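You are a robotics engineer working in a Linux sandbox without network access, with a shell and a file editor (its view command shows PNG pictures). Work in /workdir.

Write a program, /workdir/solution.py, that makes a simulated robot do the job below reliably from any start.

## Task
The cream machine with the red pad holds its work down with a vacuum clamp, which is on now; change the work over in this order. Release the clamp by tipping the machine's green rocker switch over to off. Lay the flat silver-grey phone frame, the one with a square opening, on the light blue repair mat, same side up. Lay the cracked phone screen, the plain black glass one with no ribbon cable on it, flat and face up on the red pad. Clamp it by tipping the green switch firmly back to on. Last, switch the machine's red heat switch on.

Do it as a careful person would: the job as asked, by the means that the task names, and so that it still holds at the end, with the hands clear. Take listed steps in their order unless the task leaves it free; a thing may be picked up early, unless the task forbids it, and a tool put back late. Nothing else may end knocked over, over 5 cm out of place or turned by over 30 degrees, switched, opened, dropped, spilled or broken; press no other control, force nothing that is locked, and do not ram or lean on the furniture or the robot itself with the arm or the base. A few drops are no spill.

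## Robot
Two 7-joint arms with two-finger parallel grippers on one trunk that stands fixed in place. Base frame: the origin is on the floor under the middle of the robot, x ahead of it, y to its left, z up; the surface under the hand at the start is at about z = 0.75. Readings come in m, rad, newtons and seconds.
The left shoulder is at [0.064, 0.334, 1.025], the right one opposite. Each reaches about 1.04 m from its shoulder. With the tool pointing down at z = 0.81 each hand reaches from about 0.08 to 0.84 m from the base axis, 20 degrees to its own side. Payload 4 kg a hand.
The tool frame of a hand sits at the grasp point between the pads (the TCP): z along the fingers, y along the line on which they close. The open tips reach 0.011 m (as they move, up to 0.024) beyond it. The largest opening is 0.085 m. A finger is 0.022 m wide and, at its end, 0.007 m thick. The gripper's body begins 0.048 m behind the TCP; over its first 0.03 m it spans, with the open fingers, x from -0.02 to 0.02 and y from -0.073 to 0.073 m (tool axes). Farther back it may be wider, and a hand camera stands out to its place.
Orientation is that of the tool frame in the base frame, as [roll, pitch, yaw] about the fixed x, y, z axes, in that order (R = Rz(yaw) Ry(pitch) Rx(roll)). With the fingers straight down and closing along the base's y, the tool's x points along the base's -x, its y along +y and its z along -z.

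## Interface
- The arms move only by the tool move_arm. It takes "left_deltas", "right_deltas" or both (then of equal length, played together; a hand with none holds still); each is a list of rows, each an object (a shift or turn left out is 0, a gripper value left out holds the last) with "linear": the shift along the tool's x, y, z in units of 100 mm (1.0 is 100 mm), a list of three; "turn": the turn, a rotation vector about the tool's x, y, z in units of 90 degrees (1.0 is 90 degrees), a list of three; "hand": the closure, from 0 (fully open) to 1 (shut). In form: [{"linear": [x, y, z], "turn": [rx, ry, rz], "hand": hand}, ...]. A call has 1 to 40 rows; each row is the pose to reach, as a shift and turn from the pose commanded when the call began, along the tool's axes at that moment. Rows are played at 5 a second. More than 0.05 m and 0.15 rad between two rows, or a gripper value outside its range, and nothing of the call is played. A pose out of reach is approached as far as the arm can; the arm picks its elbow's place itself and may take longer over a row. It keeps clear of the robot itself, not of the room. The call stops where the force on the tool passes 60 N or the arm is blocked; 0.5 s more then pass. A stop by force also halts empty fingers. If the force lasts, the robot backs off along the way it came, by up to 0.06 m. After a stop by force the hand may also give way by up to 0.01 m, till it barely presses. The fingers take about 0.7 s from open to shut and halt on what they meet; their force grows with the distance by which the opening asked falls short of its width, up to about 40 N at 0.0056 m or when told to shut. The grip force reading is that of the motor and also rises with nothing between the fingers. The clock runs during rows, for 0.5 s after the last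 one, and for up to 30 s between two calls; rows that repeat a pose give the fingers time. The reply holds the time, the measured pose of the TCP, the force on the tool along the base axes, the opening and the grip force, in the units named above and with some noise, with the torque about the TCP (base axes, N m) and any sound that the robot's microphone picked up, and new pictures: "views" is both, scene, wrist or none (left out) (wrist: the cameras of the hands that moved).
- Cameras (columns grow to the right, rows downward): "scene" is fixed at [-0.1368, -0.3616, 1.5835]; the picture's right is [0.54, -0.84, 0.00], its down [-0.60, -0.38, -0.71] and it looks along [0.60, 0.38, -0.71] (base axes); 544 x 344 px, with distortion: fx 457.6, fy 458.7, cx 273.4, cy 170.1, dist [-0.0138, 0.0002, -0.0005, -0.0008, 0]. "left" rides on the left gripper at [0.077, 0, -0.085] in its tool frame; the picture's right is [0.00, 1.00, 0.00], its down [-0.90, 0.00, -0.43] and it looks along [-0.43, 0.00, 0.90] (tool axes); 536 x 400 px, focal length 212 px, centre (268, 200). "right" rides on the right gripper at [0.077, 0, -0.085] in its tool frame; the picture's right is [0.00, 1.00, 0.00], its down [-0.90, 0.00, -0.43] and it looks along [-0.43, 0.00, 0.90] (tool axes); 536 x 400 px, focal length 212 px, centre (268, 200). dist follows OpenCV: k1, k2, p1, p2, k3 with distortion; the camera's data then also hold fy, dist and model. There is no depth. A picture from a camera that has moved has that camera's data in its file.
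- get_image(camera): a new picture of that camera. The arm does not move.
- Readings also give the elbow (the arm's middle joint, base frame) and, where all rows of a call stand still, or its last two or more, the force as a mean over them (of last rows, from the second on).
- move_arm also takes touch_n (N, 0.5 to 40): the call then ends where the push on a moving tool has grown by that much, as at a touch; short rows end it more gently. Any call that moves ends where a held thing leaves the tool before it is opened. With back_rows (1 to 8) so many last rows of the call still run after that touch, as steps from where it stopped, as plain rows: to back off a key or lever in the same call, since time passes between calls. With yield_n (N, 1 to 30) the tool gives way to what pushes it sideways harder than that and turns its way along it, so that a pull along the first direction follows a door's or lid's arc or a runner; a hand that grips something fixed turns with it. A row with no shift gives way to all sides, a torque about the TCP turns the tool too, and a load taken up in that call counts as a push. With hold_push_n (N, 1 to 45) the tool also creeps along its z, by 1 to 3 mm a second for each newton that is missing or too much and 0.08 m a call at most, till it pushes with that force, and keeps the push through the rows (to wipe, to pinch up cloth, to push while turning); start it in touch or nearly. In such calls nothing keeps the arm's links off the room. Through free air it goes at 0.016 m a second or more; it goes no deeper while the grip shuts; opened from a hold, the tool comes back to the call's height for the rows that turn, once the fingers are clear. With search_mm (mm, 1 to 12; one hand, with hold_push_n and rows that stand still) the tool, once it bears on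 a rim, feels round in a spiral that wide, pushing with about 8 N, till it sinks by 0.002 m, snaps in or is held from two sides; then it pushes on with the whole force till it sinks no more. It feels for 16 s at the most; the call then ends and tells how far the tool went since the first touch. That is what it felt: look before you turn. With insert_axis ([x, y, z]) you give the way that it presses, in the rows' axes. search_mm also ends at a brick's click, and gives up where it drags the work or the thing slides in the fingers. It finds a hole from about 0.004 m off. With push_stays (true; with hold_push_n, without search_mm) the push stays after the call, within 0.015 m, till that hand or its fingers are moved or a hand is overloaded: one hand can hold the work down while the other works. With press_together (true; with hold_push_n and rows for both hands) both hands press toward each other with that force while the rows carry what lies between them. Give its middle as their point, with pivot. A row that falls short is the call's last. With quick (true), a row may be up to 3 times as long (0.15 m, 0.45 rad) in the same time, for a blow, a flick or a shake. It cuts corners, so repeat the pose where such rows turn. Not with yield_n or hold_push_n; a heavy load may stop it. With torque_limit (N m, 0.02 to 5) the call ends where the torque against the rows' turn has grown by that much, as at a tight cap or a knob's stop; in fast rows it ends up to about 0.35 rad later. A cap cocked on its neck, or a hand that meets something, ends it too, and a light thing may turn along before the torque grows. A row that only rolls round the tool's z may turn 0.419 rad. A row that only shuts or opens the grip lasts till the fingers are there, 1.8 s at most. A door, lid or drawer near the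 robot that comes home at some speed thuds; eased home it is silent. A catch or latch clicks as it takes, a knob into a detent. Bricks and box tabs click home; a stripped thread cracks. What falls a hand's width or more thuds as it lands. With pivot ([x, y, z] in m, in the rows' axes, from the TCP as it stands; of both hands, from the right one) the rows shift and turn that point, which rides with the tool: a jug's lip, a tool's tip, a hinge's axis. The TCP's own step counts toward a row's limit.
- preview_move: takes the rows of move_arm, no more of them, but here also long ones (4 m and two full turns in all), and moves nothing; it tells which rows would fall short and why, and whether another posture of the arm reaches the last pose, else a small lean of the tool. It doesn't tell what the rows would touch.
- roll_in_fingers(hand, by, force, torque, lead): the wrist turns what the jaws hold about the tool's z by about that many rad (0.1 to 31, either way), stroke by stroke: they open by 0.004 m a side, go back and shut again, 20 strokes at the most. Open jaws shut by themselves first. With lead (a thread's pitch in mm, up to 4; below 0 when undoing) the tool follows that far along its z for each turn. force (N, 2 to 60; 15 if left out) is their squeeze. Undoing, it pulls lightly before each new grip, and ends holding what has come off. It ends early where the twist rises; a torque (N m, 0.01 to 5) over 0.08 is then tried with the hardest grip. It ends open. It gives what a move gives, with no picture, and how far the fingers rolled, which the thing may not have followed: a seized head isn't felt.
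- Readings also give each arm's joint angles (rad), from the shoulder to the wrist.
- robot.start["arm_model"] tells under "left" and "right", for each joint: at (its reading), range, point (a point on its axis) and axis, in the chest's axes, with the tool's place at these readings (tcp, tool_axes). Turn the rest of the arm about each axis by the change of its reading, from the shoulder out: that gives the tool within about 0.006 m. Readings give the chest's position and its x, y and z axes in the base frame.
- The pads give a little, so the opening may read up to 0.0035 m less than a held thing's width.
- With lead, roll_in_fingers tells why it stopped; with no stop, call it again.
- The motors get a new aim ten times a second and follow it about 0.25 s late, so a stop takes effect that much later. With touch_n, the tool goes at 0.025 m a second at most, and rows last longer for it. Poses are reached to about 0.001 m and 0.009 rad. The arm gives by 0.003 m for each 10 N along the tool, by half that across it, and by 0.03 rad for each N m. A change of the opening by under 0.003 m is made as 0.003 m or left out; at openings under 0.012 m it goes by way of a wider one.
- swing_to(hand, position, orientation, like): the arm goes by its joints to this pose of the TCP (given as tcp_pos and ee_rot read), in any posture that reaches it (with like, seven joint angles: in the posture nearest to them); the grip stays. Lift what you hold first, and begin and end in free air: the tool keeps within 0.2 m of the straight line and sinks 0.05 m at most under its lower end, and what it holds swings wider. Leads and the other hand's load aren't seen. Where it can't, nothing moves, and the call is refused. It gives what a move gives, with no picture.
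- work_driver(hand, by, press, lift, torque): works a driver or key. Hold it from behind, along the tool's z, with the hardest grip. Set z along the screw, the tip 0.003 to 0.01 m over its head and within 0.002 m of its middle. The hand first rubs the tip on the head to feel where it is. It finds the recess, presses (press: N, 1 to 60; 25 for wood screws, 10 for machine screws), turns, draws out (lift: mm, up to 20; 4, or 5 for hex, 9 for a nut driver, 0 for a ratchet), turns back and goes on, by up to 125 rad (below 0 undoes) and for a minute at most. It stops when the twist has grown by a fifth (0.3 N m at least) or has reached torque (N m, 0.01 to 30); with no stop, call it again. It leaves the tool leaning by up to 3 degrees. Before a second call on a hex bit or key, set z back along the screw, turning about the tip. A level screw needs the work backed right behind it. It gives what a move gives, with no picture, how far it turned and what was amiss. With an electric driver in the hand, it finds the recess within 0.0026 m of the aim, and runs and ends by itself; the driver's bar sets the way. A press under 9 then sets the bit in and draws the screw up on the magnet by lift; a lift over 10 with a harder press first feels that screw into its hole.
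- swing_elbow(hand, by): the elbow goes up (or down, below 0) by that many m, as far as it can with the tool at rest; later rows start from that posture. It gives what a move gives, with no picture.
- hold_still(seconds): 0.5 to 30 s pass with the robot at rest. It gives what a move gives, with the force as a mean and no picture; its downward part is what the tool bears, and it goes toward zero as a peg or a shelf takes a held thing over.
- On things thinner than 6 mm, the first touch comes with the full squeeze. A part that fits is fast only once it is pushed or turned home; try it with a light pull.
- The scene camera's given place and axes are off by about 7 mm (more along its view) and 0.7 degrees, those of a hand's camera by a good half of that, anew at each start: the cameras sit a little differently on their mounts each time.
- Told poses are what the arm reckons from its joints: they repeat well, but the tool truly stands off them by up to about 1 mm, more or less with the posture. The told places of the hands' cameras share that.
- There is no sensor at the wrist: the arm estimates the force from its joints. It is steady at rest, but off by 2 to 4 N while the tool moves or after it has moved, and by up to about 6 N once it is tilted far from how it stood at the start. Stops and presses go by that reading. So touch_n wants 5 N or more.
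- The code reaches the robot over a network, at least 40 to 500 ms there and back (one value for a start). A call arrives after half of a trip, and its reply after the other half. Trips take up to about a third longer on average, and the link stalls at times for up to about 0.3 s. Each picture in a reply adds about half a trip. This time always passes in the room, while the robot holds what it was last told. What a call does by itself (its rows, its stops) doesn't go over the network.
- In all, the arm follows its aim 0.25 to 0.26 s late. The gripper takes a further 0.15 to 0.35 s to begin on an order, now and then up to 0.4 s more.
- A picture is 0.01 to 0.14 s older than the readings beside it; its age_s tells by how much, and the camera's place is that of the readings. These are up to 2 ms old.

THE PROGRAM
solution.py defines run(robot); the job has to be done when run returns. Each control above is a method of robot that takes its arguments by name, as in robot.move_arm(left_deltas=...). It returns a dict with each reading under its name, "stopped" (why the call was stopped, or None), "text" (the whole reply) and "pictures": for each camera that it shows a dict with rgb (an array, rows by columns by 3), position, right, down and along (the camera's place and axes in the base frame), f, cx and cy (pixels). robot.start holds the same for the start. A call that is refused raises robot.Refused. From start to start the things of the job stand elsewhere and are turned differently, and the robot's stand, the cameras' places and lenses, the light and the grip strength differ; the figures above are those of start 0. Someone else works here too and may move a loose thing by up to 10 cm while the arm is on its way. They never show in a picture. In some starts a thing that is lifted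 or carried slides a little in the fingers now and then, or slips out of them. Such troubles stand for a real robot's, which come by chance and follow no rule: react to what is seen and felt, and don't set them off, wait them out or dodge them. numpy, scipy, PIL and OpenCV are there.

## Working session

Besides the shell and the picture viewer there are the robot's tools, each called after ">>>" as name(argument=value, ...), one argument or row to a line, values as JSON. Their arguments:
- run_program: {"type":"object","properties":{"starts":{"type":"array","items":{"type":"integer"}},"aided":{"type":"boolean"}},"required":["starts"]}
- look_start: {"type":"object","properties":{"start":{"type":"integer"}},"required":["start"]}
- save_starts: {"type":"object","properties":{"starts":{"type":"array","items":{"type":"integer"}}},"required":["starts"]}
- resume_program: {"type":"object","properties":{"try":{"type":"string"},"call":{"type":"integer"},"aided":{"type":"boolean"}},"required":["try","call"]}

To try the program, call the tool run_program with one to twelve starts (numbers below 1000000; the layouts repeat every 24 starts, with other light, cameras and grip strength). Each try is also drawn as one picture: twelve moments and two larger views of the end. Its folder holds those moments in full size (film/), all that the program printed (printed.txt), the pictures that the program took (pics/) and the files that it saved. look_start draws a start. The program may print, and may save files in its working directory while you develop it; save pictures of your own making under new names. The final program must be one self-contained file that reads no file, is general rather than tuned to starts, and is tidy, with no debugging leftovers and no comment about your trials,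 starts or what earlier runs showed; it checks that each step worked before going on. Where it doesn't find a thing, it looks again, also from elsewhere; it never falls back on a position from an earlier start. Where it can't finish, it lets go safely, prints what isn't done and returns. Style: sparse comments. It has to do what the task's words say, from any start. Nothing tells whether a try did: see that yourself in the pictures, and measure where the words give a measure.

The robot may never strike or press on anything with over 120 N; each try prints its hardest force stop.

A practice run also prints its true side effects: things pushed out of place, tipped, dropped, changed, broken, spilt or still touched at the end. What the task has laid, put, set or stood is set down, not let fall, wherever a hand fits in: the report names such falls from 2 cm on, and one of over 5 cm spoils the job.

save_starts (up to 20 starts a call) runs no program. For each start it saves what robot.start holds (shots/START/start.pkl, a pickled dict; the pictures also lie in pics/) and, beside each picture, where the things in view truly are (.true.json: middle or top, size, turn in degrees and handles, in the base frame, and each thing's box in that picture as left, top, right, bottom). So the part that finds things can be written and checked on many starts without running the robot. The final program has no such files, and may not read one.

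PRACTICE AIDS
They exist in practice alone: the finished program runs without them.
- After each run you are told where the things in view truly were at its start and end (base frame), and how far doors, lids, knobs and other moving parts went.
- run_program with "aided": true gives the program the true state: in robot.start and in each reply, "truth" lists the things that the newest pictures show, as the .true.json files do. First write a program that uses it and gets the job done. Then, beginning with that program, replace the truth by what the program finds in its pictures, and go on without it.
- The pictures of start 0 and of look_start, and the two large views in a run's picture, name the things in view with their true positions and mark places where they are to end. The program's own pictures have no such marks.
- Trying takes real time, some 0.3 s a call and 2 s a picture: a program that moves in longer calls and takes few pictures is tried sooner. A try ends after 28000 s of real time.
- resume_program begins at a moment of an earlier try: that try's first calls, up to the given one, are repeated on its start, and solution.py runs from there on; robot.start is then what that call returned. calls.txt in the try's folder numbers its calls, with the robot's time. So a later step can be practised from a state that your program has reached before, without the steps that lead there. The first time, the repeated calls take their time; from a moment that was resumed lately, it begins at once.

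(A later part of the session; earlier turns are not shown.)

```bash
cd /workdir && ls && cat solution.py && cat dev/geo.py && cat dev/showlog.py && cat dev/mont.py && ls runs && nproc
```

```text
dev
pics
runs
shots
solution.py
start0
import pickle
import numpy as np
from scipy.spatial.transform import Rotation as Rot

DOWN = np.diag([-1.0, 1.0, -1.0])
LOG = []
def rz(a): return Rot.from_euler('z', a).as_matrix()
def ry(a): return Rot.from_euler('y', a).as_matrix()
def rx(a): return Rot.from_euler('x', a).as_matrix()

class Arm:
    def __init__(s, robot, side):
        s.robot, s.side = robot, side
        s.take(robot.start)
    def take(s, r):
        s.r = r
        s.p = np.array(r[s.side + '_tcp_pos'])
        s.R = Rot.from_euler('xyz', r[s.side + '_ee_rot']).as_matrix()
        s.f = np.array(r[s.side + '_contact_force'])
        s.w = r[s.side + '_width']
        return r
    def rows(s, p, R, step=0.04, hand=None):
        d = s.R.T @ (np.array(p) - s.p)
        w = Rot.from_matrix(s.R.T @ R).as_rotvec()
        n = int(max(1, np.ceil(np.linalg.norm(d) / step), np.ceil(np.linalg.norm(w) / 0.13)))
        out = [{'linear': list(d * k / n * 10), 'turn': list(w * k / n / (np.pi / 2))} for k in range(1, n + 1)]
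        if hand is not None: out[0]['hand'] = hand
        return out
    def play(s, rows, **kw):
        return s.take(s.robot.move_arm(**{s.side + '_deltas': rows}, **kw))
    def go(s, p, R=None, step=0.04, hand=None, **kw):
        return s.play(s.rows(p, s.R if R is None else R, step, hand), **kw)
    def grip(s, h, n=1):
        return s.play([{'hand': h}] * n)
    def look(s, tag=''):
        r = s.robot.get_image(camera=s.side)
        pic = r['pictures'][s.side]
        LOG.append(dict(tag=tag, side=s.side, pic=pic, p=s.p, R=s.R, w=s.w, truth=r.get('truth')))
        return r
    def say(s, tag=''):
        print(tag, 't', s.r['clock'], 'p', s.p.round(4), 'rot', s.r[s.side + '_ee_rot'], 'f', s.f, 'w', s.w, 'gf', s.r[s.side + '_grip_force'], 'stop', s.r['stopped'])
def dump():
    pickle.dump(LOG, open('log.pkl', 'wb'))
def things(r):
    t = r['truth']
    return {x['name']: x for x in (t if isinstance(t, list) else t['things'])}
def tip(w): return np.interp(w, [0, .0422, .0591, .0683, .0713, .0752, .0785, .0851], [.024, .0221, .019, .0167, .0157, .0144, .0134, .0107])
OUT = open('out.txt', 'w')
def out(*a): print(*a, file=OUT, flush=True)
def st(A, z, name, tag):
    t = things(A.r).get(name, {})
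    out(tag, A.r['clock'], A.p, 'w%.1f h%+.1f g%.1f%s' % (A.w * 1e3, (A.p[2] - tip(A.w) - z) * 1e3, A.r[A.side + '_grip_force'], ' LEFT' if 'left the tool' in (A.r['stopped'] or '') else ''), A.f, t.get('centre'), t.get('yaw'), t.get('tilt'))
PITCH = 0.445
CAM = np.array([0.077, 0, -0.085])
def pose(yaw, pitch=PITCH): return rz(yaw) @ DOWN @ ry(pitch)
def view(A, c, yaw, tag, pitch=PITCH):
    R = pose(yaw, pitch); A.go(np.array(c) - R @ CAM, R, hand=0); return A.look(tag)
def snd(A): return {k: v for k, v in A.r.items() if not k.startswith(('left', 'right', 'chest', 'stopped')) and k not in ('text', 'truth', 'pictures', 'clock')}
def press(A, c, sgn, F):
    p = np.array([c[0] + sgn * 0.0165, c[1], 0.87])
    A.go(p, DOWN, hand=1); A.go(p - [0, 0, 0.022], DOWN)
    A.go(p - [0, 0, 0.04], DOWN, step=0.001, touch_n=F); out('pressed', A.p, A.f, snd(A))
    A.go(p, DOWN)
    r = view(A, [c[0], c[1], 0.96], 0, 'switch', 0); T = things(r); out(T['vacuum switch']['now'], T['heat switch']['now'])
def move(A, name, z, to, zc):
    t = things(A.r)[name]; c = np.array(t['centre']); yaw = np.radians(t['yaw'] % 180 - 180)
    view(A, [c[0], c[1], z + 0.19], yaw, name[:7])
    t = things(A.grip(0))[name]; c = np.array(t['centre']); yaw = np.radians(t['yaw'] % 180 - 180)
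    R = pose(yaw); k = np.array([-0.011, 0, tip(0.073)]); g = np.array([c[0], c[1], z]) - R @ k
    A.go(g + [0, 0, 0.008], R); A.look('hover')
    A.go(g - [0, 0, 0.01], R, step=0.001, touch_n=5); st(A, z, name, 'touch')
    A.go([g[0], g[1], A.p[2] + 0.0025], R); A.grip(1 - 0.066 / 0.085); st(A, z, name, 'grip')
    A.go(g + [0, 0, zc - z], R, step=0.02); st(A, z, name, 'lift'); A.look('held')
    R = pose(-np.pi / 2); g = np.array(to) - R @ k
    A.go(g + [0, 0, zc - to[2]], R); st(A, z, name, 'carry'); out(snd(A))
    A.go(g + [0, 0, 0.008], R, step=0.02); A.look('held low')
    A.go(g - [0, 0, 0.01], R, step=0.001, touch_n=5); st(A, to[2], name, 'down')
    A.grip(0); view(A, [to[0], to[1], to[2] + 0.19], -np.pi / 2, 'placed')
def run(robot):
    L, R = Arm(robot, 'left'), Arm(robot, 'right')
    T = things(robot.start)
    pad = np.array(T['separator pad']['top']); mat = np.array(T['silicone repair mat']['centre'])
    try:
        L.go([0.33, 0.52, 1.15], rz(0.8) @ DOWN)
        view(R, [0.42, -0.1, 1.25], 0, 'survey')
        view(R, pad + [-0.04, 0, 0.22], 0, 'c1')
        view(R, pad + [-0.04, 0.03, 0.19], -np.pi / 2, 'c2')
        view(R, pad + [0.02, 0.06, 0.17], -2.6, 'c3', 0)
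        view(R, pad + [-0.1, 0.05, 0.13], 0, 'c4', 0)
        press(R, T['vacuum switch']['centre'], -1, 10)
        view(R, [mat[0] - 0.03, mat[1], 1.03], -np.pi / 2, 'mat'); R.grip(0)
        move(R, 'cracked phone screen', 0.753, mat + [-0.105, 0.125, 0], 0.765)
        view(R, [mat[0] - 0.03, mat[1], 1.03], -np.pi / 2, 'mat')
        view(R, pad + [0, 0, 0.22], -np.pi / 2, 'pad'); R.grip(0)
        move(R, 'phone midframe', 0.83, mat + [-0.105, -0.043, 0], 0.845)
        view(R, pad + [0, 0, 0.19], -np.pi / 2, 'pad')
        view(R, [mat[0] - 0.03, mat[1], 1.03], -np.pi / 2, 'mat'); R.grip(0)
        move(R, 'cracked phone screen', 0.753, pad, 0.845)
        press(R, T['vacuum switch']['centre'], 1, 10)
        press(R, T['heat switch']['centre'], 1, 10)
    finally:
        dump()
import numpy as np,cv2,pickle
def proj(pic,P):
    d=np.asarray(P,float)-pic['position']
    z=d@pic['along']; x=d@pic['right']/z; y=d@pic['down']/z
    if 'dist' in pic and pic['dist'] is not None:
        k1,k2,p1,p2,k3=pic['dist']; r2=x*x+y*y; k=1+k1*r2+k2*r2*r2+k3*r2**3
        x,y=x*k+2*p1*x*y+p2*(r2+2*x*x), y*k+p1*(r2+2*y*y)+2*p2*x*y
    return np.stack([pic['f']*x+pic['cx'],pic.get('fy',pic['f'])*y+pic['cy']],-1)
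def ortho(pic,x0,x1,y0,y1,z,res):
    xs=np.arange(x0,x1,res); ys=np.arange(y0,y1,res)
    X,Y=np.meshgrid(xs,ys,indexing='ij')
    uv=proj(pic,np.stack([X,Y,np.full_like(X,z)],-1)).astype(np.float32)
    return cv2.remap(pic['rgb'],uv[...,0],uv[...,1],cv2.INTER_CUBIC)
def grid(im,x0,y0,res,step=0.01,lab=2):
    im=im[:,:,::-1].copy(); h,w=im.shape[:2]
    ov=im.copy()
    for k in range(int(np.ceil(x0/step)),int((x0+h*res)/step)+1):
        r=int(round((k*step-x0)/res)); cv2.line(ov,(0,r),(w,r),(0,255,255),1)
        if k%lab==0: cv2.putText(im,f'{k*step:.2f}',(0,r),0,0.4,(0,255,255),1); cv2.putText(ov,f'{k*step:.2f}',(0,r),0,0.4,(0,255,255),1)
    for k in range(int(np.ceil(y0/step)),int((y0+w*res)/step)+1):
        c=int(round((k*step-y0)/res)); cv2.line(ov,(c,0),(c,h),(0,255,255),1)
        if k%lab==0: cv2.putText(im,f'{k*step:.2f}',(c,12),0,0.4,(0,255,255),1); cv2.putText(ov,f'{k*step:.2f}',(c,12),0,0.4,(0,255,255),1)
    return cv2.addWeighted(im,0.75,ov,0.25,0)
import pickle,sys,numpy as np,cv2
sys.path.insert(0,'/workdir/dev')
from mont import mont
L=pickle.load(open(sys.argv[1]+'/log.pkl','rb'))
idx=[int(a) for a in sys.argv[2:]] or range(len(L))
ims=[]
for i in idx:
    e=L[i]; im=e['pic']['rgb'][:,:,::-1].copy(); cv2.putText(im,f"{i} {e['tag']}",(5,390),0,0.6,(0,255,255),2); ims.append(im)
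cv2.imwrite('/workdir/dev/v.png',mont(ims,3 if len(ims)>4 else 2 if len(ims)>1 else 1))
import pickle,sys,numpy as np,cv2
def mont(ims,cols):
    h,w=ims[0].shape[:2]
    while len(ims)%cols: ims.append(np.zeros_like(ims[0]))
    return np.vstack([np.hstack(ims[i:i+cols]) for i in range(0,len(ims),cols)])
if __name__=='__main__':
  for cam in ['scene','left','right']:
    for g in range(4):
        ims=[]
        for s in range(g*6,g*6+6):
            d=pickle.load(open(f'shots/{s}/start.pkl','rb'))
            im=d['pictures'][cam]['rgb'][:,:,::-1].copy()
            cv2.putText(im,str(s),(5,20),0,0.7,(0,255,255),2)
            ims.append(im)
        cv2.imwrite(f'dev/m_{cam}_{g}.png',mont(ims,3))
003_start0
004_start0
005_start0
006_start0
007_start0
008_start0
009_start1
010_start24
011_start24
012_start24
013_start24
014_start24
015_start24
016_start24
017_start0
018_start19
018_start2
2
```

```bash
cd /workdir && ls runs/018_start19 runs/018_start2 && python -c "
import pickle
L=pickle.load(open('runs/018_start2/log.pkl','rb'))
print([(i,e['tag']) for i,e in enumerate(L)])
print(L[0]['pic'].keys())
import json
for t in L[0]['truth']: print(t)
" && python dev/showlog.py runs/018_start2 0 1 2 3 4 5 6 7 8
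```

```text
runs/018_start19:
calls.txt
film
film.png
log.pkl
out.txt
pics
printed.txt
solution.py

runs/018_start2:
calls.txt
film
film.png
log.pkl
out.txt
pics
printed.txt
solution.py
[(0, 'survey'), (1, 'c1'), (2, 'c2'), (3, 'c3'), (4, 'c4'), (5, 'switch'), (6, 'mat'), (7, 'cracked'), (8, 'hover'), (9, 'held'), (10, 'held low'), (11, 'placed'), (12, 'mat'), (13, 'pad'), (14, 'phone m'), (15, 'hover'), (16, 'held'), (17, 'held low'), (18, 'placed'), (19, 'pad'), (20, 'mat'), (21, 'cracked'), (22, 'hover'), (23, 'held'), (24, 'held low'), (25, 'placed'), (26, 'switch'), (27, 'switch')]
dict_keys(['position', 'right', 'down', 'along', 'f', 'cx', 'cy', 'age_s', 'rgb'])
{'name': 'vacuum switch', 'centre': [0.4, -0.155, 0.811], 'handles': [[0.401, -0.155, 0.815]], 'moves': 'turns', 'axis': [0.0, 1.0, 0.0], 'pivot': [0.4, -0.155, 0.809], 'now': 9.0, 'shut_open': [-9.0, 9.0]}
{'name': 'phone midframe', 'centre': [0.491, -0.237, 0.832], 'size': [0.158, 0.074, 0.002], 'yaw': -110.0, 'tilt': 0, 'foot_top_z': [0.83, 0.833]}
{'name': 'silicone repair mat', 'centre': [0.497, 0.201, 0.753], 'size': [0.45, 0.3, 0.006], 'yaw': -90.0, 'tilt': 0, 'foot_top_z': [0.75, 0.756]}
{'name': 'cracked phone screen', 'centre': [0.397, 0.263, 0.754], 'size': [0.16, 0.074, 0.002], 'yaw': -93.0, 'tilt': 0, 'foot_top_z': [0.753, 0.755]}
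{'name': 'separator pad', 'top': [0.5, -0.205, 0.83], 'size': [0.19, 0.104], 'yaw': -90.0}
{'name': 'heat switch', 'centre': [0.4, -0.125, 0.811], 'handles': [[0.399, -0.125, 0.815]], 'moves': 'turns', 'axis': [0.0, 1.0, 0.0], 'pivot': [0.4, -0.125, 0.809], 'now': -9.0, 'shut_open': [-9.0, 9.0]}
{'name': 'temperature dial', 'centre': [0.399, -0.275, 0.818], 'handles': [[0.399, -0.275, 0.82]], 'moves': 'turns', 'axis': [0.0, 0.0, -1.0], 'pivot': [0.399, -0.275, 0.808], 'now': 0.0, 'shut_open': [0.0, 270.0]}
{'name': 'heated screen separator', 'centre': [0.462, -0.205, 0.79], 'size': [0.21, 0.195, 0.08], 'yaw': -90.0, 'tilt': 0, 'foot_top_z': [0.75, 0.83]}
{'name': 'glass cleaner spray trigger', 'centre': [0.79, -0.075, 0.93], 'handles': [[0.797, -0.077, 0.925]], 'moves': 'turns', 'axis': [0.17, 0.98, 0.0], 'pivot': [0.786, -0.075, 0.953], 'now': -0.0, 'shut_open': [0.0, 20.0]}
{'name': 'flat precision screwdriver', 'centre': [0.605, -0.072, 0.755], 'size': [0.118, 0.013, 0.011], 'yaw': 3.0, 'tilt': 0, 'foot_top_z': [0.75, 0.761]}
{'name': 'star precision screwdriver', 'centre': [0.6, -0.045, 0.755], 'size': [0.118, 0.013, 0.011], 'yaw': -6.0, 'tilt': 0, 'foot_top_z': [0.75, 0.761]}
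{'name': 'flux syringe', 'centre': [0.48, 0.033, 0.759], 'size': [0.117, 0.013, 0.013], 'yaw': 26.0, 'tilt': 0, 'foot_top_z': [0.753, 0.766]}
{'name': 'spare phone display', 'centre': [0.437, 0.497, 0.761], 'size': [0.073, 0.163, 0.003], 'yaw': -91.0, 'tilt': 0, 'foot_top_z': [0.759, 0.763]}
{'name': 'spare phone display', 'centre': [0.435, 0.496, 0.758], 'size': [0.073, 0.163, 0.003], 'yaw': -92.0, 'tilt': 0, 'foot_top_z': [0.756, 0.76]}
{'name': 'small glue tube', 'centre': [0.427, 0.042, 0.757], 'size': [0.056, 0.008, 0.007], 'yaw': -142.0, 'tilt': 0, 'foot_top_z': [0.753, 0.76]}
{'name': 'spare phone display', 'centre': [0.434, 0.495, 0.755], 'size': [0.073, 0.163, 0.003], 'yaw': -94.0, 'tilt': 0, 'foot_top_z': [0.753, 0.757]}
```

View /workdir/dev/v.png

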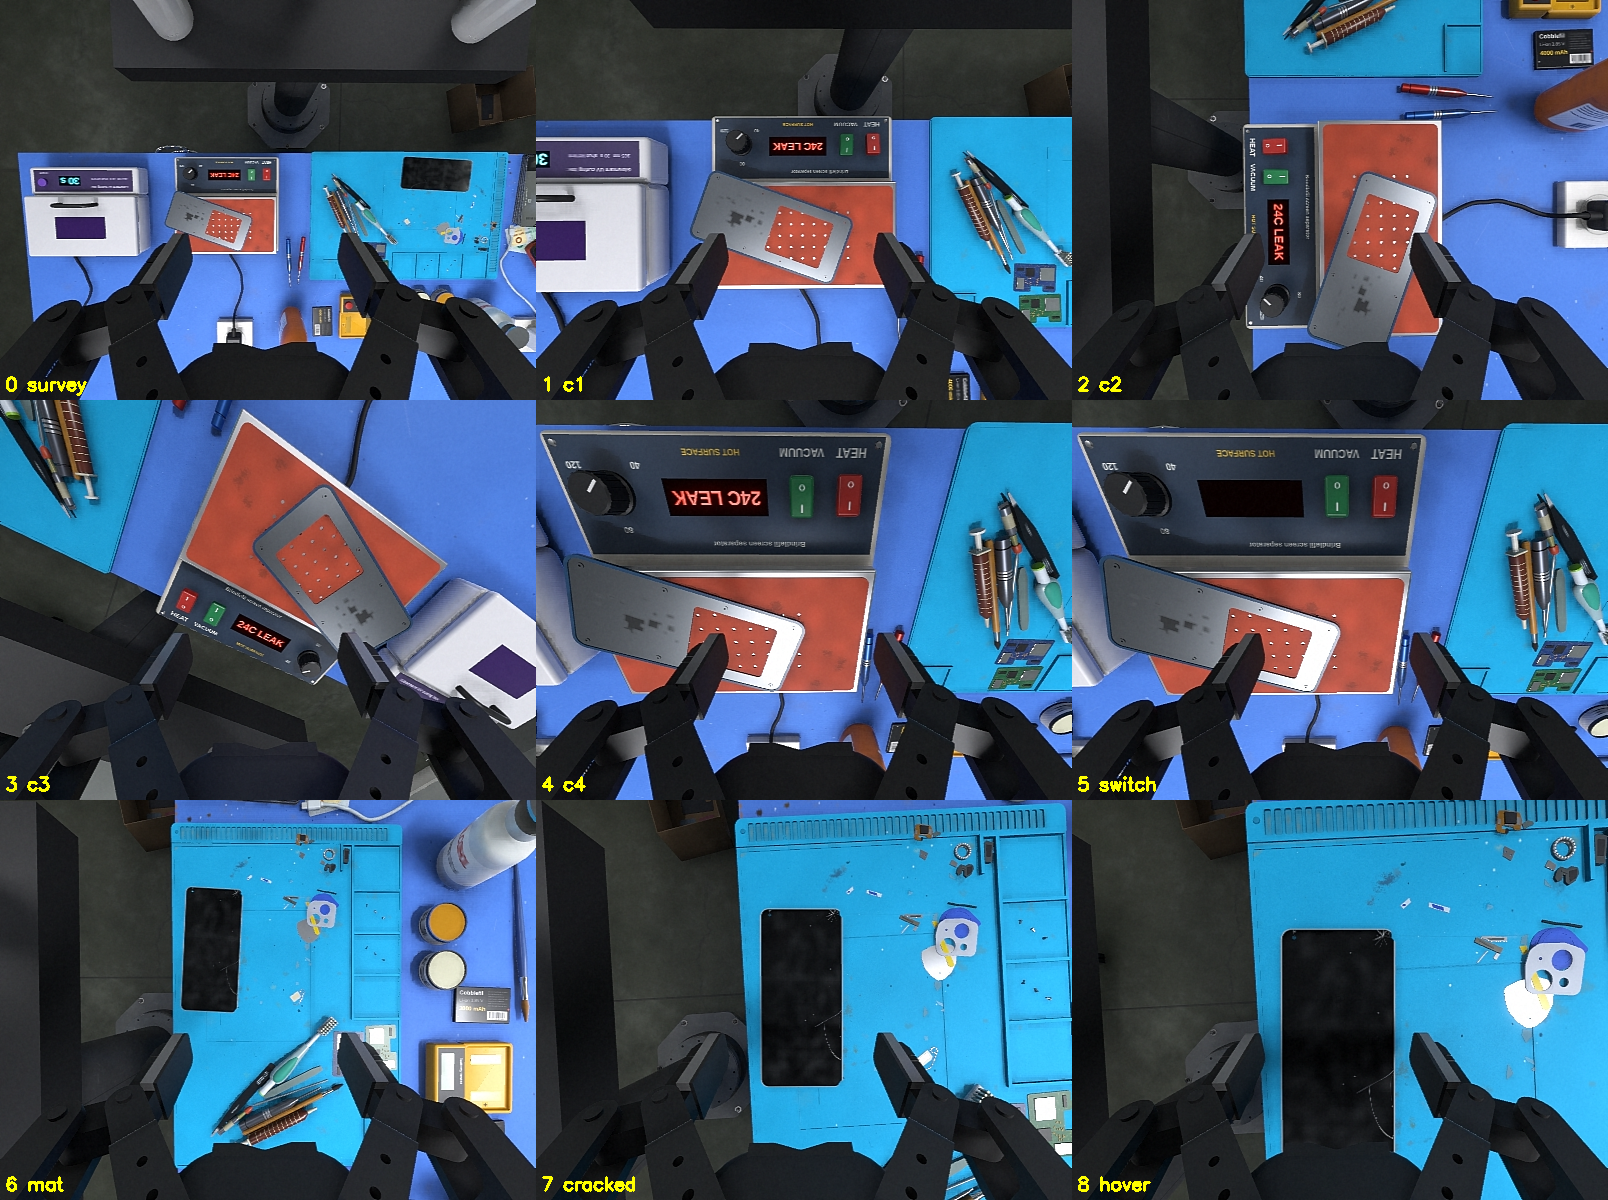

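```bash
cd /workdir && python dev/showlog.py runs/018_start2 11 13 14 15 16 18 23 25 26 && cp dev/v.png dev/v2.png && python dev/showlog.py runs/018_start19 0 1 14 15 16 18 25 26 27
```

```text
(no output)
```

View /workdir/dev/v2.png

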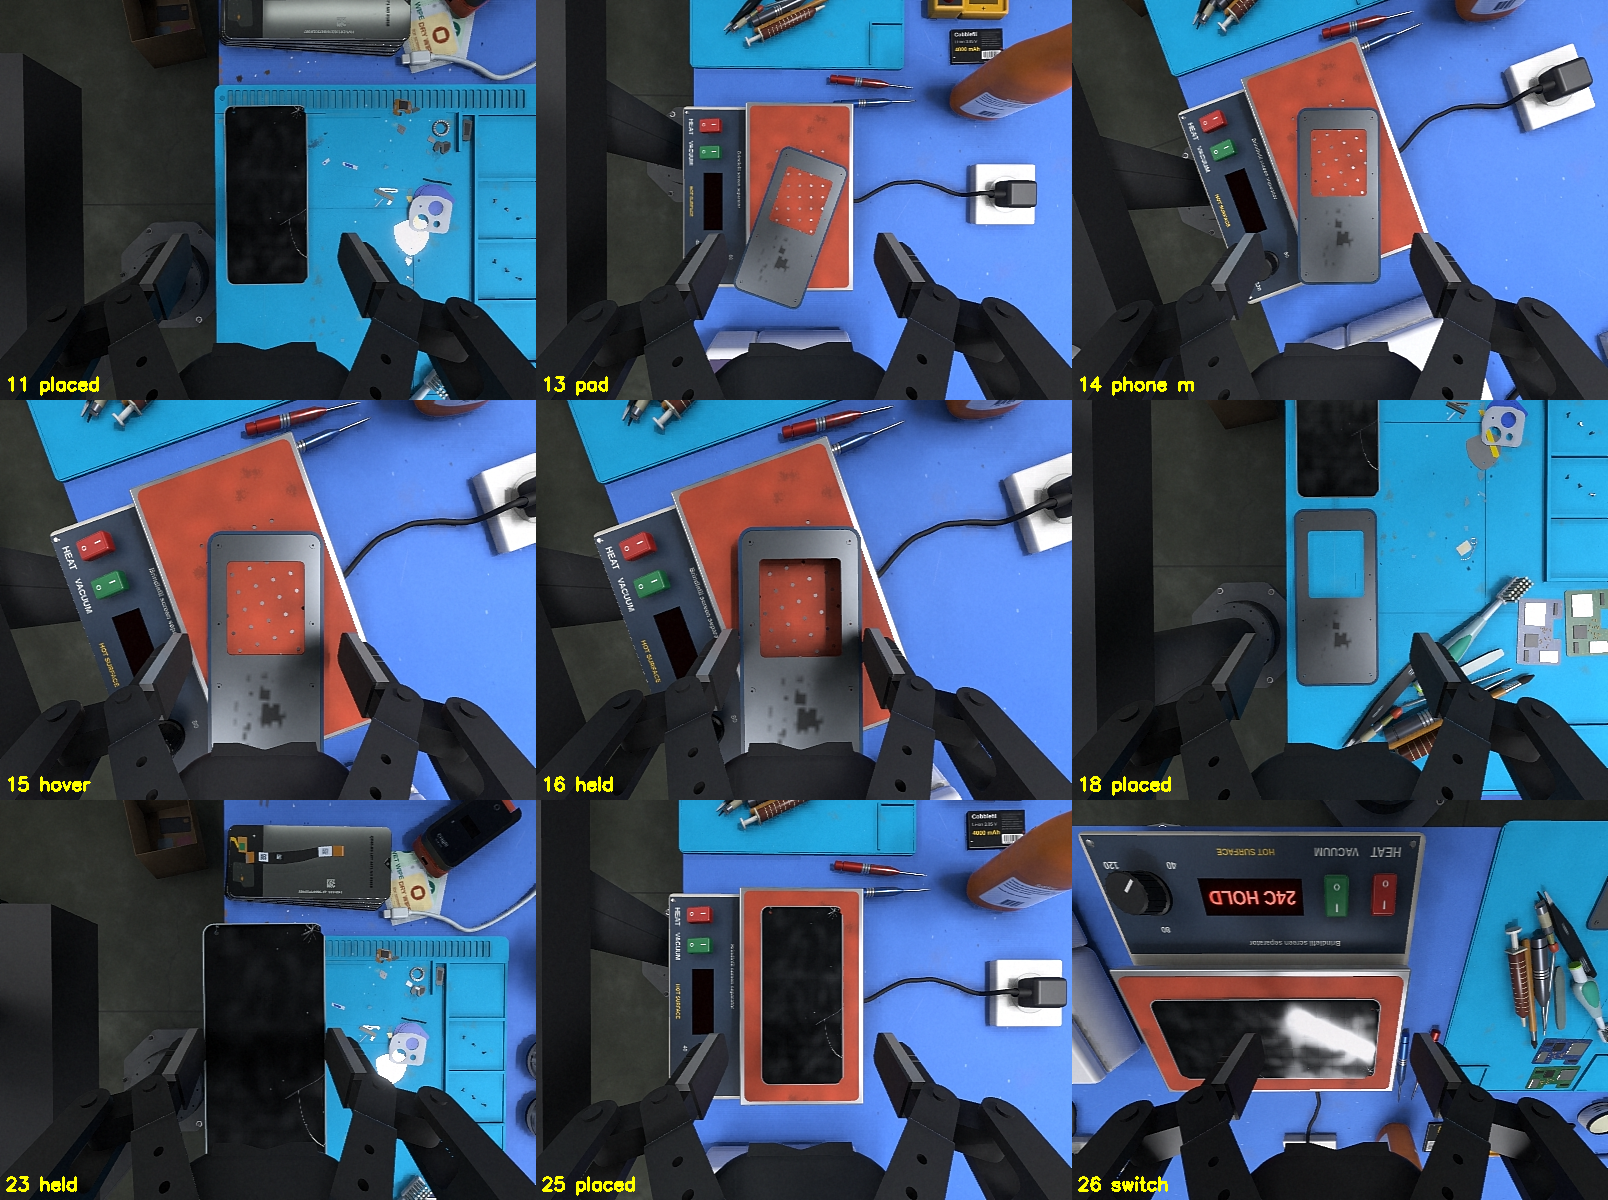

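View /workdir/dev/v.png

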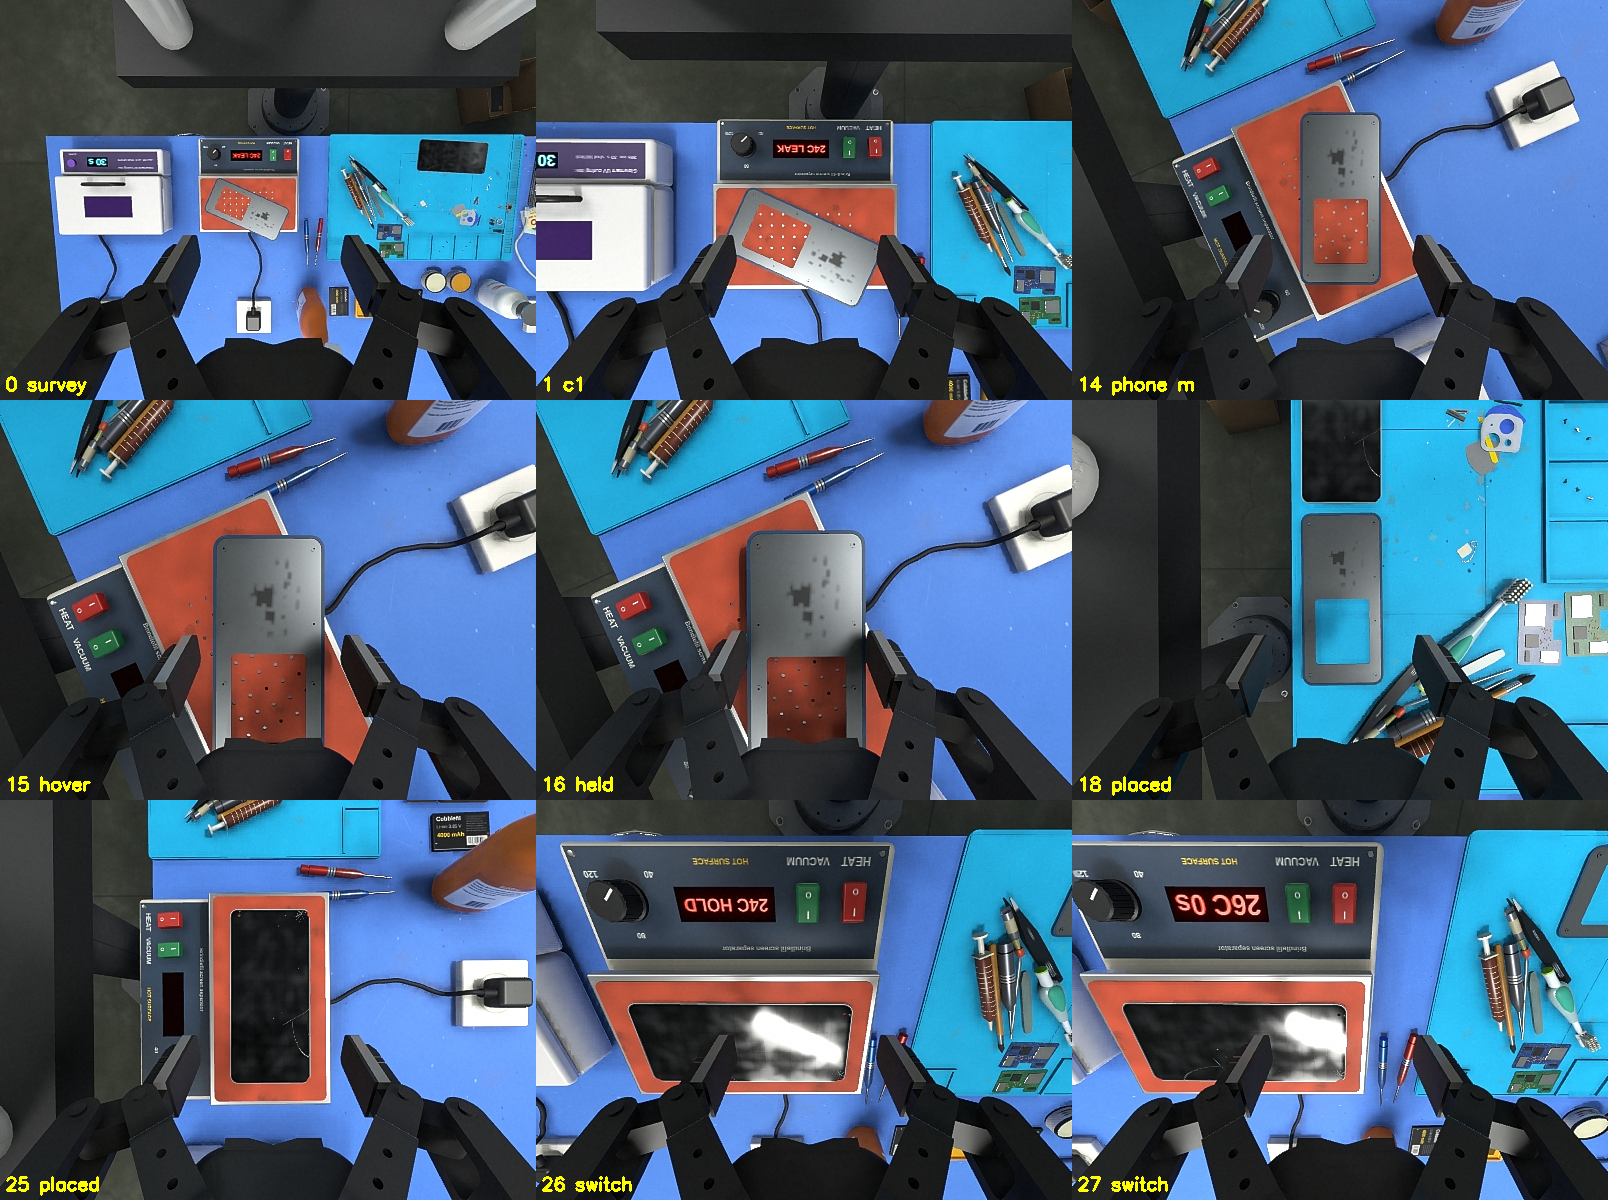

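```bash
cd /workdir && python -c "
import pickle,numpy as np,cv2,scipy
print(cv2.__version__,scipy.__version__,np.__version__)
d=pickle.load(open('shots/0/start.pkl','rb'))
m=d['arm_model']['right']
print(m)
for s in range(40):
    d=pickle.load(open(f'shots/{s}/start.pkl','rb'))
    print(s,d['right_tcp_pos'],d['right_joint angles'],d['right_elbow'],d['left_tcp_pos'])
" | cut -c1-1500; cat runs/018_start19/out.txt | cut -c1-170; head -12 runs/018_start19/calls.txt | cut -c1-200
```

```text
4.12.0 1.16.1 2.3.5
{'at': [2.22076, -0.5496, 1.2418, 1.49732, 0.53355, 1.80275, 2.24554], 'range': [[-3.05433, 3.05433], [-2.19911, 2.19911], [-3.05433, 3.05433], [0.03491, 2.53073], [-3.05433, 3.05433], [-2.04204, 2.04204], [-3.05433, 3.05433]], 'point': [[0.06, -0.33, -0.1284], [0.0643, -0.3267, 0.0], [0.1359, -0.4104, 0.1794], [0.1976, -0.495, 0.3619], [0.3197, -0.3339, 0.4132], [0.384, -0.2534, 0.4377], [0.384, -0.2532, 0.2702]], 'axis': [[0.0, 0.0, 1.0], [-0.7961, -0.6052, 0.0], [-0.3161, 0.4159, -0.8527], [-0.7455, 0.4469, 0.4944], [-0.6084, -0.7593, -0.231], [-0.7803, 0.6254, -0.0005], [-0.0011, -0.0006, 1.0]], 'slides': [False, False, False, False, False, False, False], 'tcp': [0.3842, -0.2531, 0.1282], 'tool_axes': [[-1.0, 0.0008, -0.0011], [0.0008, 1.0, 0.0006], [0.0011, 0.0006, -1.0]]}
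0 [0.3842, -0.2532, 1.153] [2.22, -0.55, 1.243, 1.497, 0.534, 1.803, 2.246] [0.1979, -0.4951, 1.387] [0.3707, 0.0652, 1.1679]
1 [0.4608, -0.4524, 1.1091] [0.41, 0.342, 1.038, 1.388, -0.293, 1.573, -2.539] [0.1981, -0.2799, 1.419] [0.5411, 0.0478, 1.0935]
2 [0.4724, -0.2688, 1.0654] [-0.649, 0.593, -1.381, 1.466, 0.581, 1.553, 2.435] [0.2369, -0.477, 1.3771] [0.4364, 0.1451, 1.1343]
3 [0.4402, -0.3184, 1.0914] [-0.887, 0.574, -1.56, 1.503, 0.572, 1.621, 2.503] [0.1919, -0.5098, 1.3819] [0.437, 0.1428, 1.1357]
4 [0.3398, -0.3088, 1.1716] [1.656, -0.368, 1.07, 1.553, 0.328, 1.765, 2.59] [0.081, -0.475, 1.4191] [0.5433, 0.0176, 1.0845]
5 [0.4392, -0.4255, 1.0697] [0.613, 0.311, 1.169, 1.588, -0.288, 1.435, -2.562] [0.175, -0.2602, 1.4239] [0.5413, 0.0473, 1.1046]
6 [0.3726, -0.2701, 1.1577] [2.063, -0.468, 1.237, 1.517, 0.45, 1.768, 2.372] [0.156, -0.488, 1.403] [0.359, 0.1122, 1.1611]
7 [0.4592, -0.291, 1.1027] [-0.735, 0.52, -1.395, 1.412, 0.513, 1.62, 2.536] [0.204, -0.4739, 1.3931] [0.4465, 0.1104, 1.0705]
8 [0.4481, -0.3081, 1.0988] [-0.827, 0.525, -1.463, 1.459, 0.522, 1.613, 2.545] [0.191, -0.4889, 1.3921] [0.4593, 0.0193, 1.1614]
9 [0.4178, -0.348, 1.124] [1.997, -0.538, 1.391, 1.525, 0.534, 1.702, 2.585] [0.156, -0.517, 1.3889] [0.459, 0.0288, 1.1602]
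10 [0.3925, -0.2398, 1.1685] [-0.557, 0.161, -0.986, 1.367, 0.134, 1.684, 2.733] [0.1079, -0.3701, 1.4411] [0.4339, 0.1526, 1.1049]
11 [0.3959, -0.2344, 1.1571] [-0.536, 0.173, -0.984, 1.393, 0.145, 1.649, 2.71] [0.1128, -0.3711, 1.44] [0.3722, 0.0543, 1.1562]
12 [0.4067, -0.2146, 1.1615] [-0.532, 0.281, -1.171, 1.332, 0.26, 1.693, 2.55] [0.1511, -0.3941, 1.4311] [0.3616, 0.1035, 1.1388]
13 [0.4066, -0.2155, 1.11] [-0.656, 0.443, -1.48, 1.496, 0.442, 1.597, 2.34] [0.1919, -0.445, 1.408] [0.3714, 0.0582, 1.1279]
14 [0.4168, -0.3487, 1.1397] [1.993, -0.52, 1.391, 1.478, 0.517, 1.738, 2.609] [0.1529, -0.5119, 1.393] [0.37, 0.0683, 1.136]
15 [0.3621, -0.2833, 1.1611] [1.915, -0.41, 1.203, 1.536, 0.387, 1.747, 2.471] [0.123, -0.48, 1.4131] [0.4525, 0.0808, 1.087]
16 [0.383, -0.3861, 1.151] [1.168, 0.323, 1.829, 1.52, -0.318, 1.7, -2.508] [0.1268, -0.2071, 1.422] [0.4592, 0.0235, 1.1742]
17 [0.3989, -0.2293, 1.1092] [-0.738, 0.452, -1.555, 1.529, 0.454, 1.602, 2.342] [0.1839, -0.4592, 1.406] [0.4485, 0.1011, 1.102]
18 [0.4096, -0.2099, 1.0788] [-0.567, 0.353, -1.234, 1.569, 0.33, 1.459, 2.456] [0.173, -0.4129, 1.4221] [0.4434, 0.1211, 1.1188]
19 [0.4272, -0.1693, 1.1412] [-0.019, 0.255, -0.588, 1.304, 0.141, 1.623, 2.595] [0.162, -0.338, 1.433] [0.4295, 0.1656, 1.1148]
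20 [0.4493, -0.3056, 1.0749] [-0.803, 0.478, -1.34, 1.524, 0.466, 1.506, 2.601] [0.1832, -0.473, 1.4011] [0.4555, 0.066, 1.0976]
21 [0.3795, -0.2605, 1.1398] [2.114, -0.478, 1.281, 1.557, 0.464, 1.714, 2.346] [0.1661, -0.4862, 1.401] [0.4582, 0.0379, 1.1741]
22 [0.3931, -0.2392, 1.1122] [-0.806, 0.382, -1.513, 1.541, 0.382, 1.576, 2.44] [0.1562, -0.4471, 1.4171] [0.4325, 0.1564, 1.0949]
23 [0.3993, -0.2295, 1.1657] [-0.489, 0.185, -0.963, 1.353, 0.155, 1.679, 2.691] [0.12, -0.371, 1.4391] [0.3636, 0.0962, 1.1706]
24 [0.3557, -0.2918, 1.1594] [1.908, -0.464, 1.138, 1.557, 0.428, 1.772, 2.419] [0.1289, -0.4999, 1.4039] [0.3702, 0.0667, 1.1612]
25 [0.4531, -0.3001, 1.1073] [-0.778, 0.511, -1.419, 1.417, 0.506, 1.63, 2.557] [0.1951, -0.4778, 1.3949] [0.4499, 0.0959, 1.0896]
26 [0.4492, -0.3047, 1.0853] [-0.801, 0.483, -1.363, 1.492, 0.471, 1.546, 2.592] [0.1849, -0.4738, 1.3998] [0.4412, 0.1319, 1.128]
27 [0.4514, -0.3033, 1.0937] [-0.801, 0.517, -1.422, 1.463, 0.51, 1.59, 2.552] [0.1931, -0.4829, 1.394] [0.4367, 0.1454, 1.1026]
28 [0.462, -0.4239, 1.1101] [0.586, 0.386, 1.237, 1.407, -0.363, 1.6, -2.525] [0.2022, -0.247, 1.412] [0.4588, 0.0295, 1.1693]
29 [0.5085, -0.4842, 1.0688] [0.25, 0.504, 0.995, 1.314, -0.417, 1.538, -2.443] [0.2629, -0.2869, 1.3909] [0.3717, 0.0589, 1.1344]
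30 [0.4659, -0.2802, 1.0667] [-0.649, 0.469, -1.196, 1.491, 0.436, 1.475, 2.592] [0.2009, -0.4491, 1.403] [0.4513, 0.0857, 1.1136]
31 [0.3971, -0.232, 1.1703] [-0.66, 0.267, -1.265, 1.339, 0.257, 1.717, 2.585] [0.1368, -0.4022, 1.432] [0.4457, 0.1136, 1.1218]
32 [0.3776, -0.2622, 1.14] [2.115, -0.494, 1.262, 1.56, 0.476, 1.726, 2.327] [0.169, -0.491, 1.398] [0.5418, 0.0423, 1.0692]
33 [0.419, -0.4009, 1.0863] [0.836, 0.257, 1.33, 1.616, -0.25, 1.464, -2.628] [0.1431, -0.2531, 1.4301] [0.5394, 0.0642, 1.1152]
34 [0.4464, -0.3096, 1.1149] [-0.831, 0.578, -1.567, 1.415, 0.583, 1.698, 2.489] [0.2032, -0.503, 1.3811] [0.3639, 0.0951, 1.1724]
35 [0.4508, -0.3041, 1.1091] [-0.799, 0.504, -1.428, 1.422, 0.501, 1.63, 2.567] [0.1902, -0.4791, 1.3961] [0.4391, 0.1362, 1.1148]
36 [0.406, -0.2167, 1.1056] [-0.62, 0.33, -1.279, 1.511, 0.316, 1.532, 2.485] [0.16, -0.4141, 1.4249] [0.4545, 0.0689, 1.0926]
37 [0.4087, -0.2109, 1.0823] [-0.389, 0.232, -0.897, 1.571, 0.182, 1.428, 2.62] [0.1419, -0.372, 1.435] [0.3593, 0.1112, 1.1474]
38 [0.4455, -0.3114, 1.0729] [-0.852, 0.557, -1.484, 1.539, 0.555, 1.55, 2.513] [0.1938, -0.5011, 1.3851] [0.3692, 0.0717, 1.1572]
39 [0.4514, -0.4722, 1.1393] [0.318, 0.318, 0.984, 1.3, -0.262, 1.656, -2.524] [0.1921, -0.295, 1.4229] [0.4594, 0.0206, 1.1447]
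pressed [ 0.3331 -0.1048  0.8384] [-0.8 -1.8  2.5] {}
-9.0 -9.0
touch 37.8 [0.3467 0.3165 0.7675] w85.2 h+3.8 g0.0 [-0.8  2.4  0.9] [0.347, 0.313, 0.754] -93.0 0
grip 40.1 [0.347 0.317 0.772] w72.5 h+3.7 g21.7 [-0.1  1.   3. ] [0.348, 0.314, 0.754] -93.0 0
lift 41.6 [0.3477 0.3153 0.7801] w72.5 h+11.8 g21.3 [-0.5  1.1 -0.3] [0.348, 0.312, 0.762] -93.0 0
carry 43.4 [0.3428 0.38   0.7848] w72.5 h+16.5 g21.9 [ 0.   2.4 -1.3] [0.344, 0.377, 0.767] -90.0 0
{}
down 47.0 [0.342  0.3795 0.7729] w72.5 h+4.6 g21.3 [-0.8  0.8  0.4] [0.343, 0.376, 0.755] -90.0 0
touch 63.4 [ 0.4628 -0.155   0.8453] w85.2 h+4.6 g0.3 [0.1 1.  0.3] [0.461, -0.158, 0.832] 66.0 0
grip 65.8 [ 0.4633 -0.1548  0.8491] w73.9 h+4.3 g34.8 [0.7 1.7 4.1] [0.462, -0.158, 0.832] 66.0 0
lift 66.6 [ 0.4609 -0.1545  0.8617] w73.9 h+16.9 g34.3 [-0.3  1.4 -1.6] [0.46, -0.158, 0.844] 66.0 0
carry 70.0 [0.3415 0.2104 0.8647] w73.9 h+19.9 g34.7 [-0.6  1.1 -0.7] [0.342, 0.207, 0.847] 90.0 0
{}
down 75.7 [0.3418 0.2114 0.7717] w73.9 h+3.9 g34.9 [-1.   1.1 -0.1] [0.343, 0.208, 0.754] 90.0 0
touch 91.8 [0.3428 0.3792 0.7676] w85.2 h+3.9 g0.8 [-0.9  1.3  1.9] [0.343, 0.376, 0.755] -90.0 0
grip 93.9 [0.3437 0.3792 0.7721] w72.5 h+3.8 g23.5 [-0.5  1.7  2.3] [0.345, 0.377, 0.754] -90.0 0
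lift 95.6 [0.3422 0.3798 0.8613] w72.5 h+93.0 g24.2 [-0.5  1.4  0.6] [0.343, 0.378, 0.844] -90.0 0
carry 99.1 [ 0.4496 -0.1528  0.8642] w72.5 h+95.9 g25.2 [-0.9  2.9 -0.7] [0.45, -0.155, 0.847] -90.0 0
{}
down 102.7 [ 0.4502 -0.1507  0.8496] w72.5 h+4.3 g24.5 [-0.4  0.7  2.3] [0.45, -0.153, 0.832] -90.0 0
pressed [ 0.3661 -0.1052  0.8385] [-1.3 -0.2  0.8] {}
9.0 -9.0
pressed [ 0.3666 -0.076   0.8384] [-2.4 -0.6  2.8] {}
9.0 9.0
1 3.3 s move_arm
2 4.9 s move_arm
3 4.9 s get_image
4 6.7 s move_arm
5 6.8 s get_image
6 10.0 s move_arm
7 10.1 s get_image
8 12.5 s move_arm
9 12.5 s get_image
10 17.3 s move_arm
11 17.4 s get_image
12 19.1 s move_arm
```

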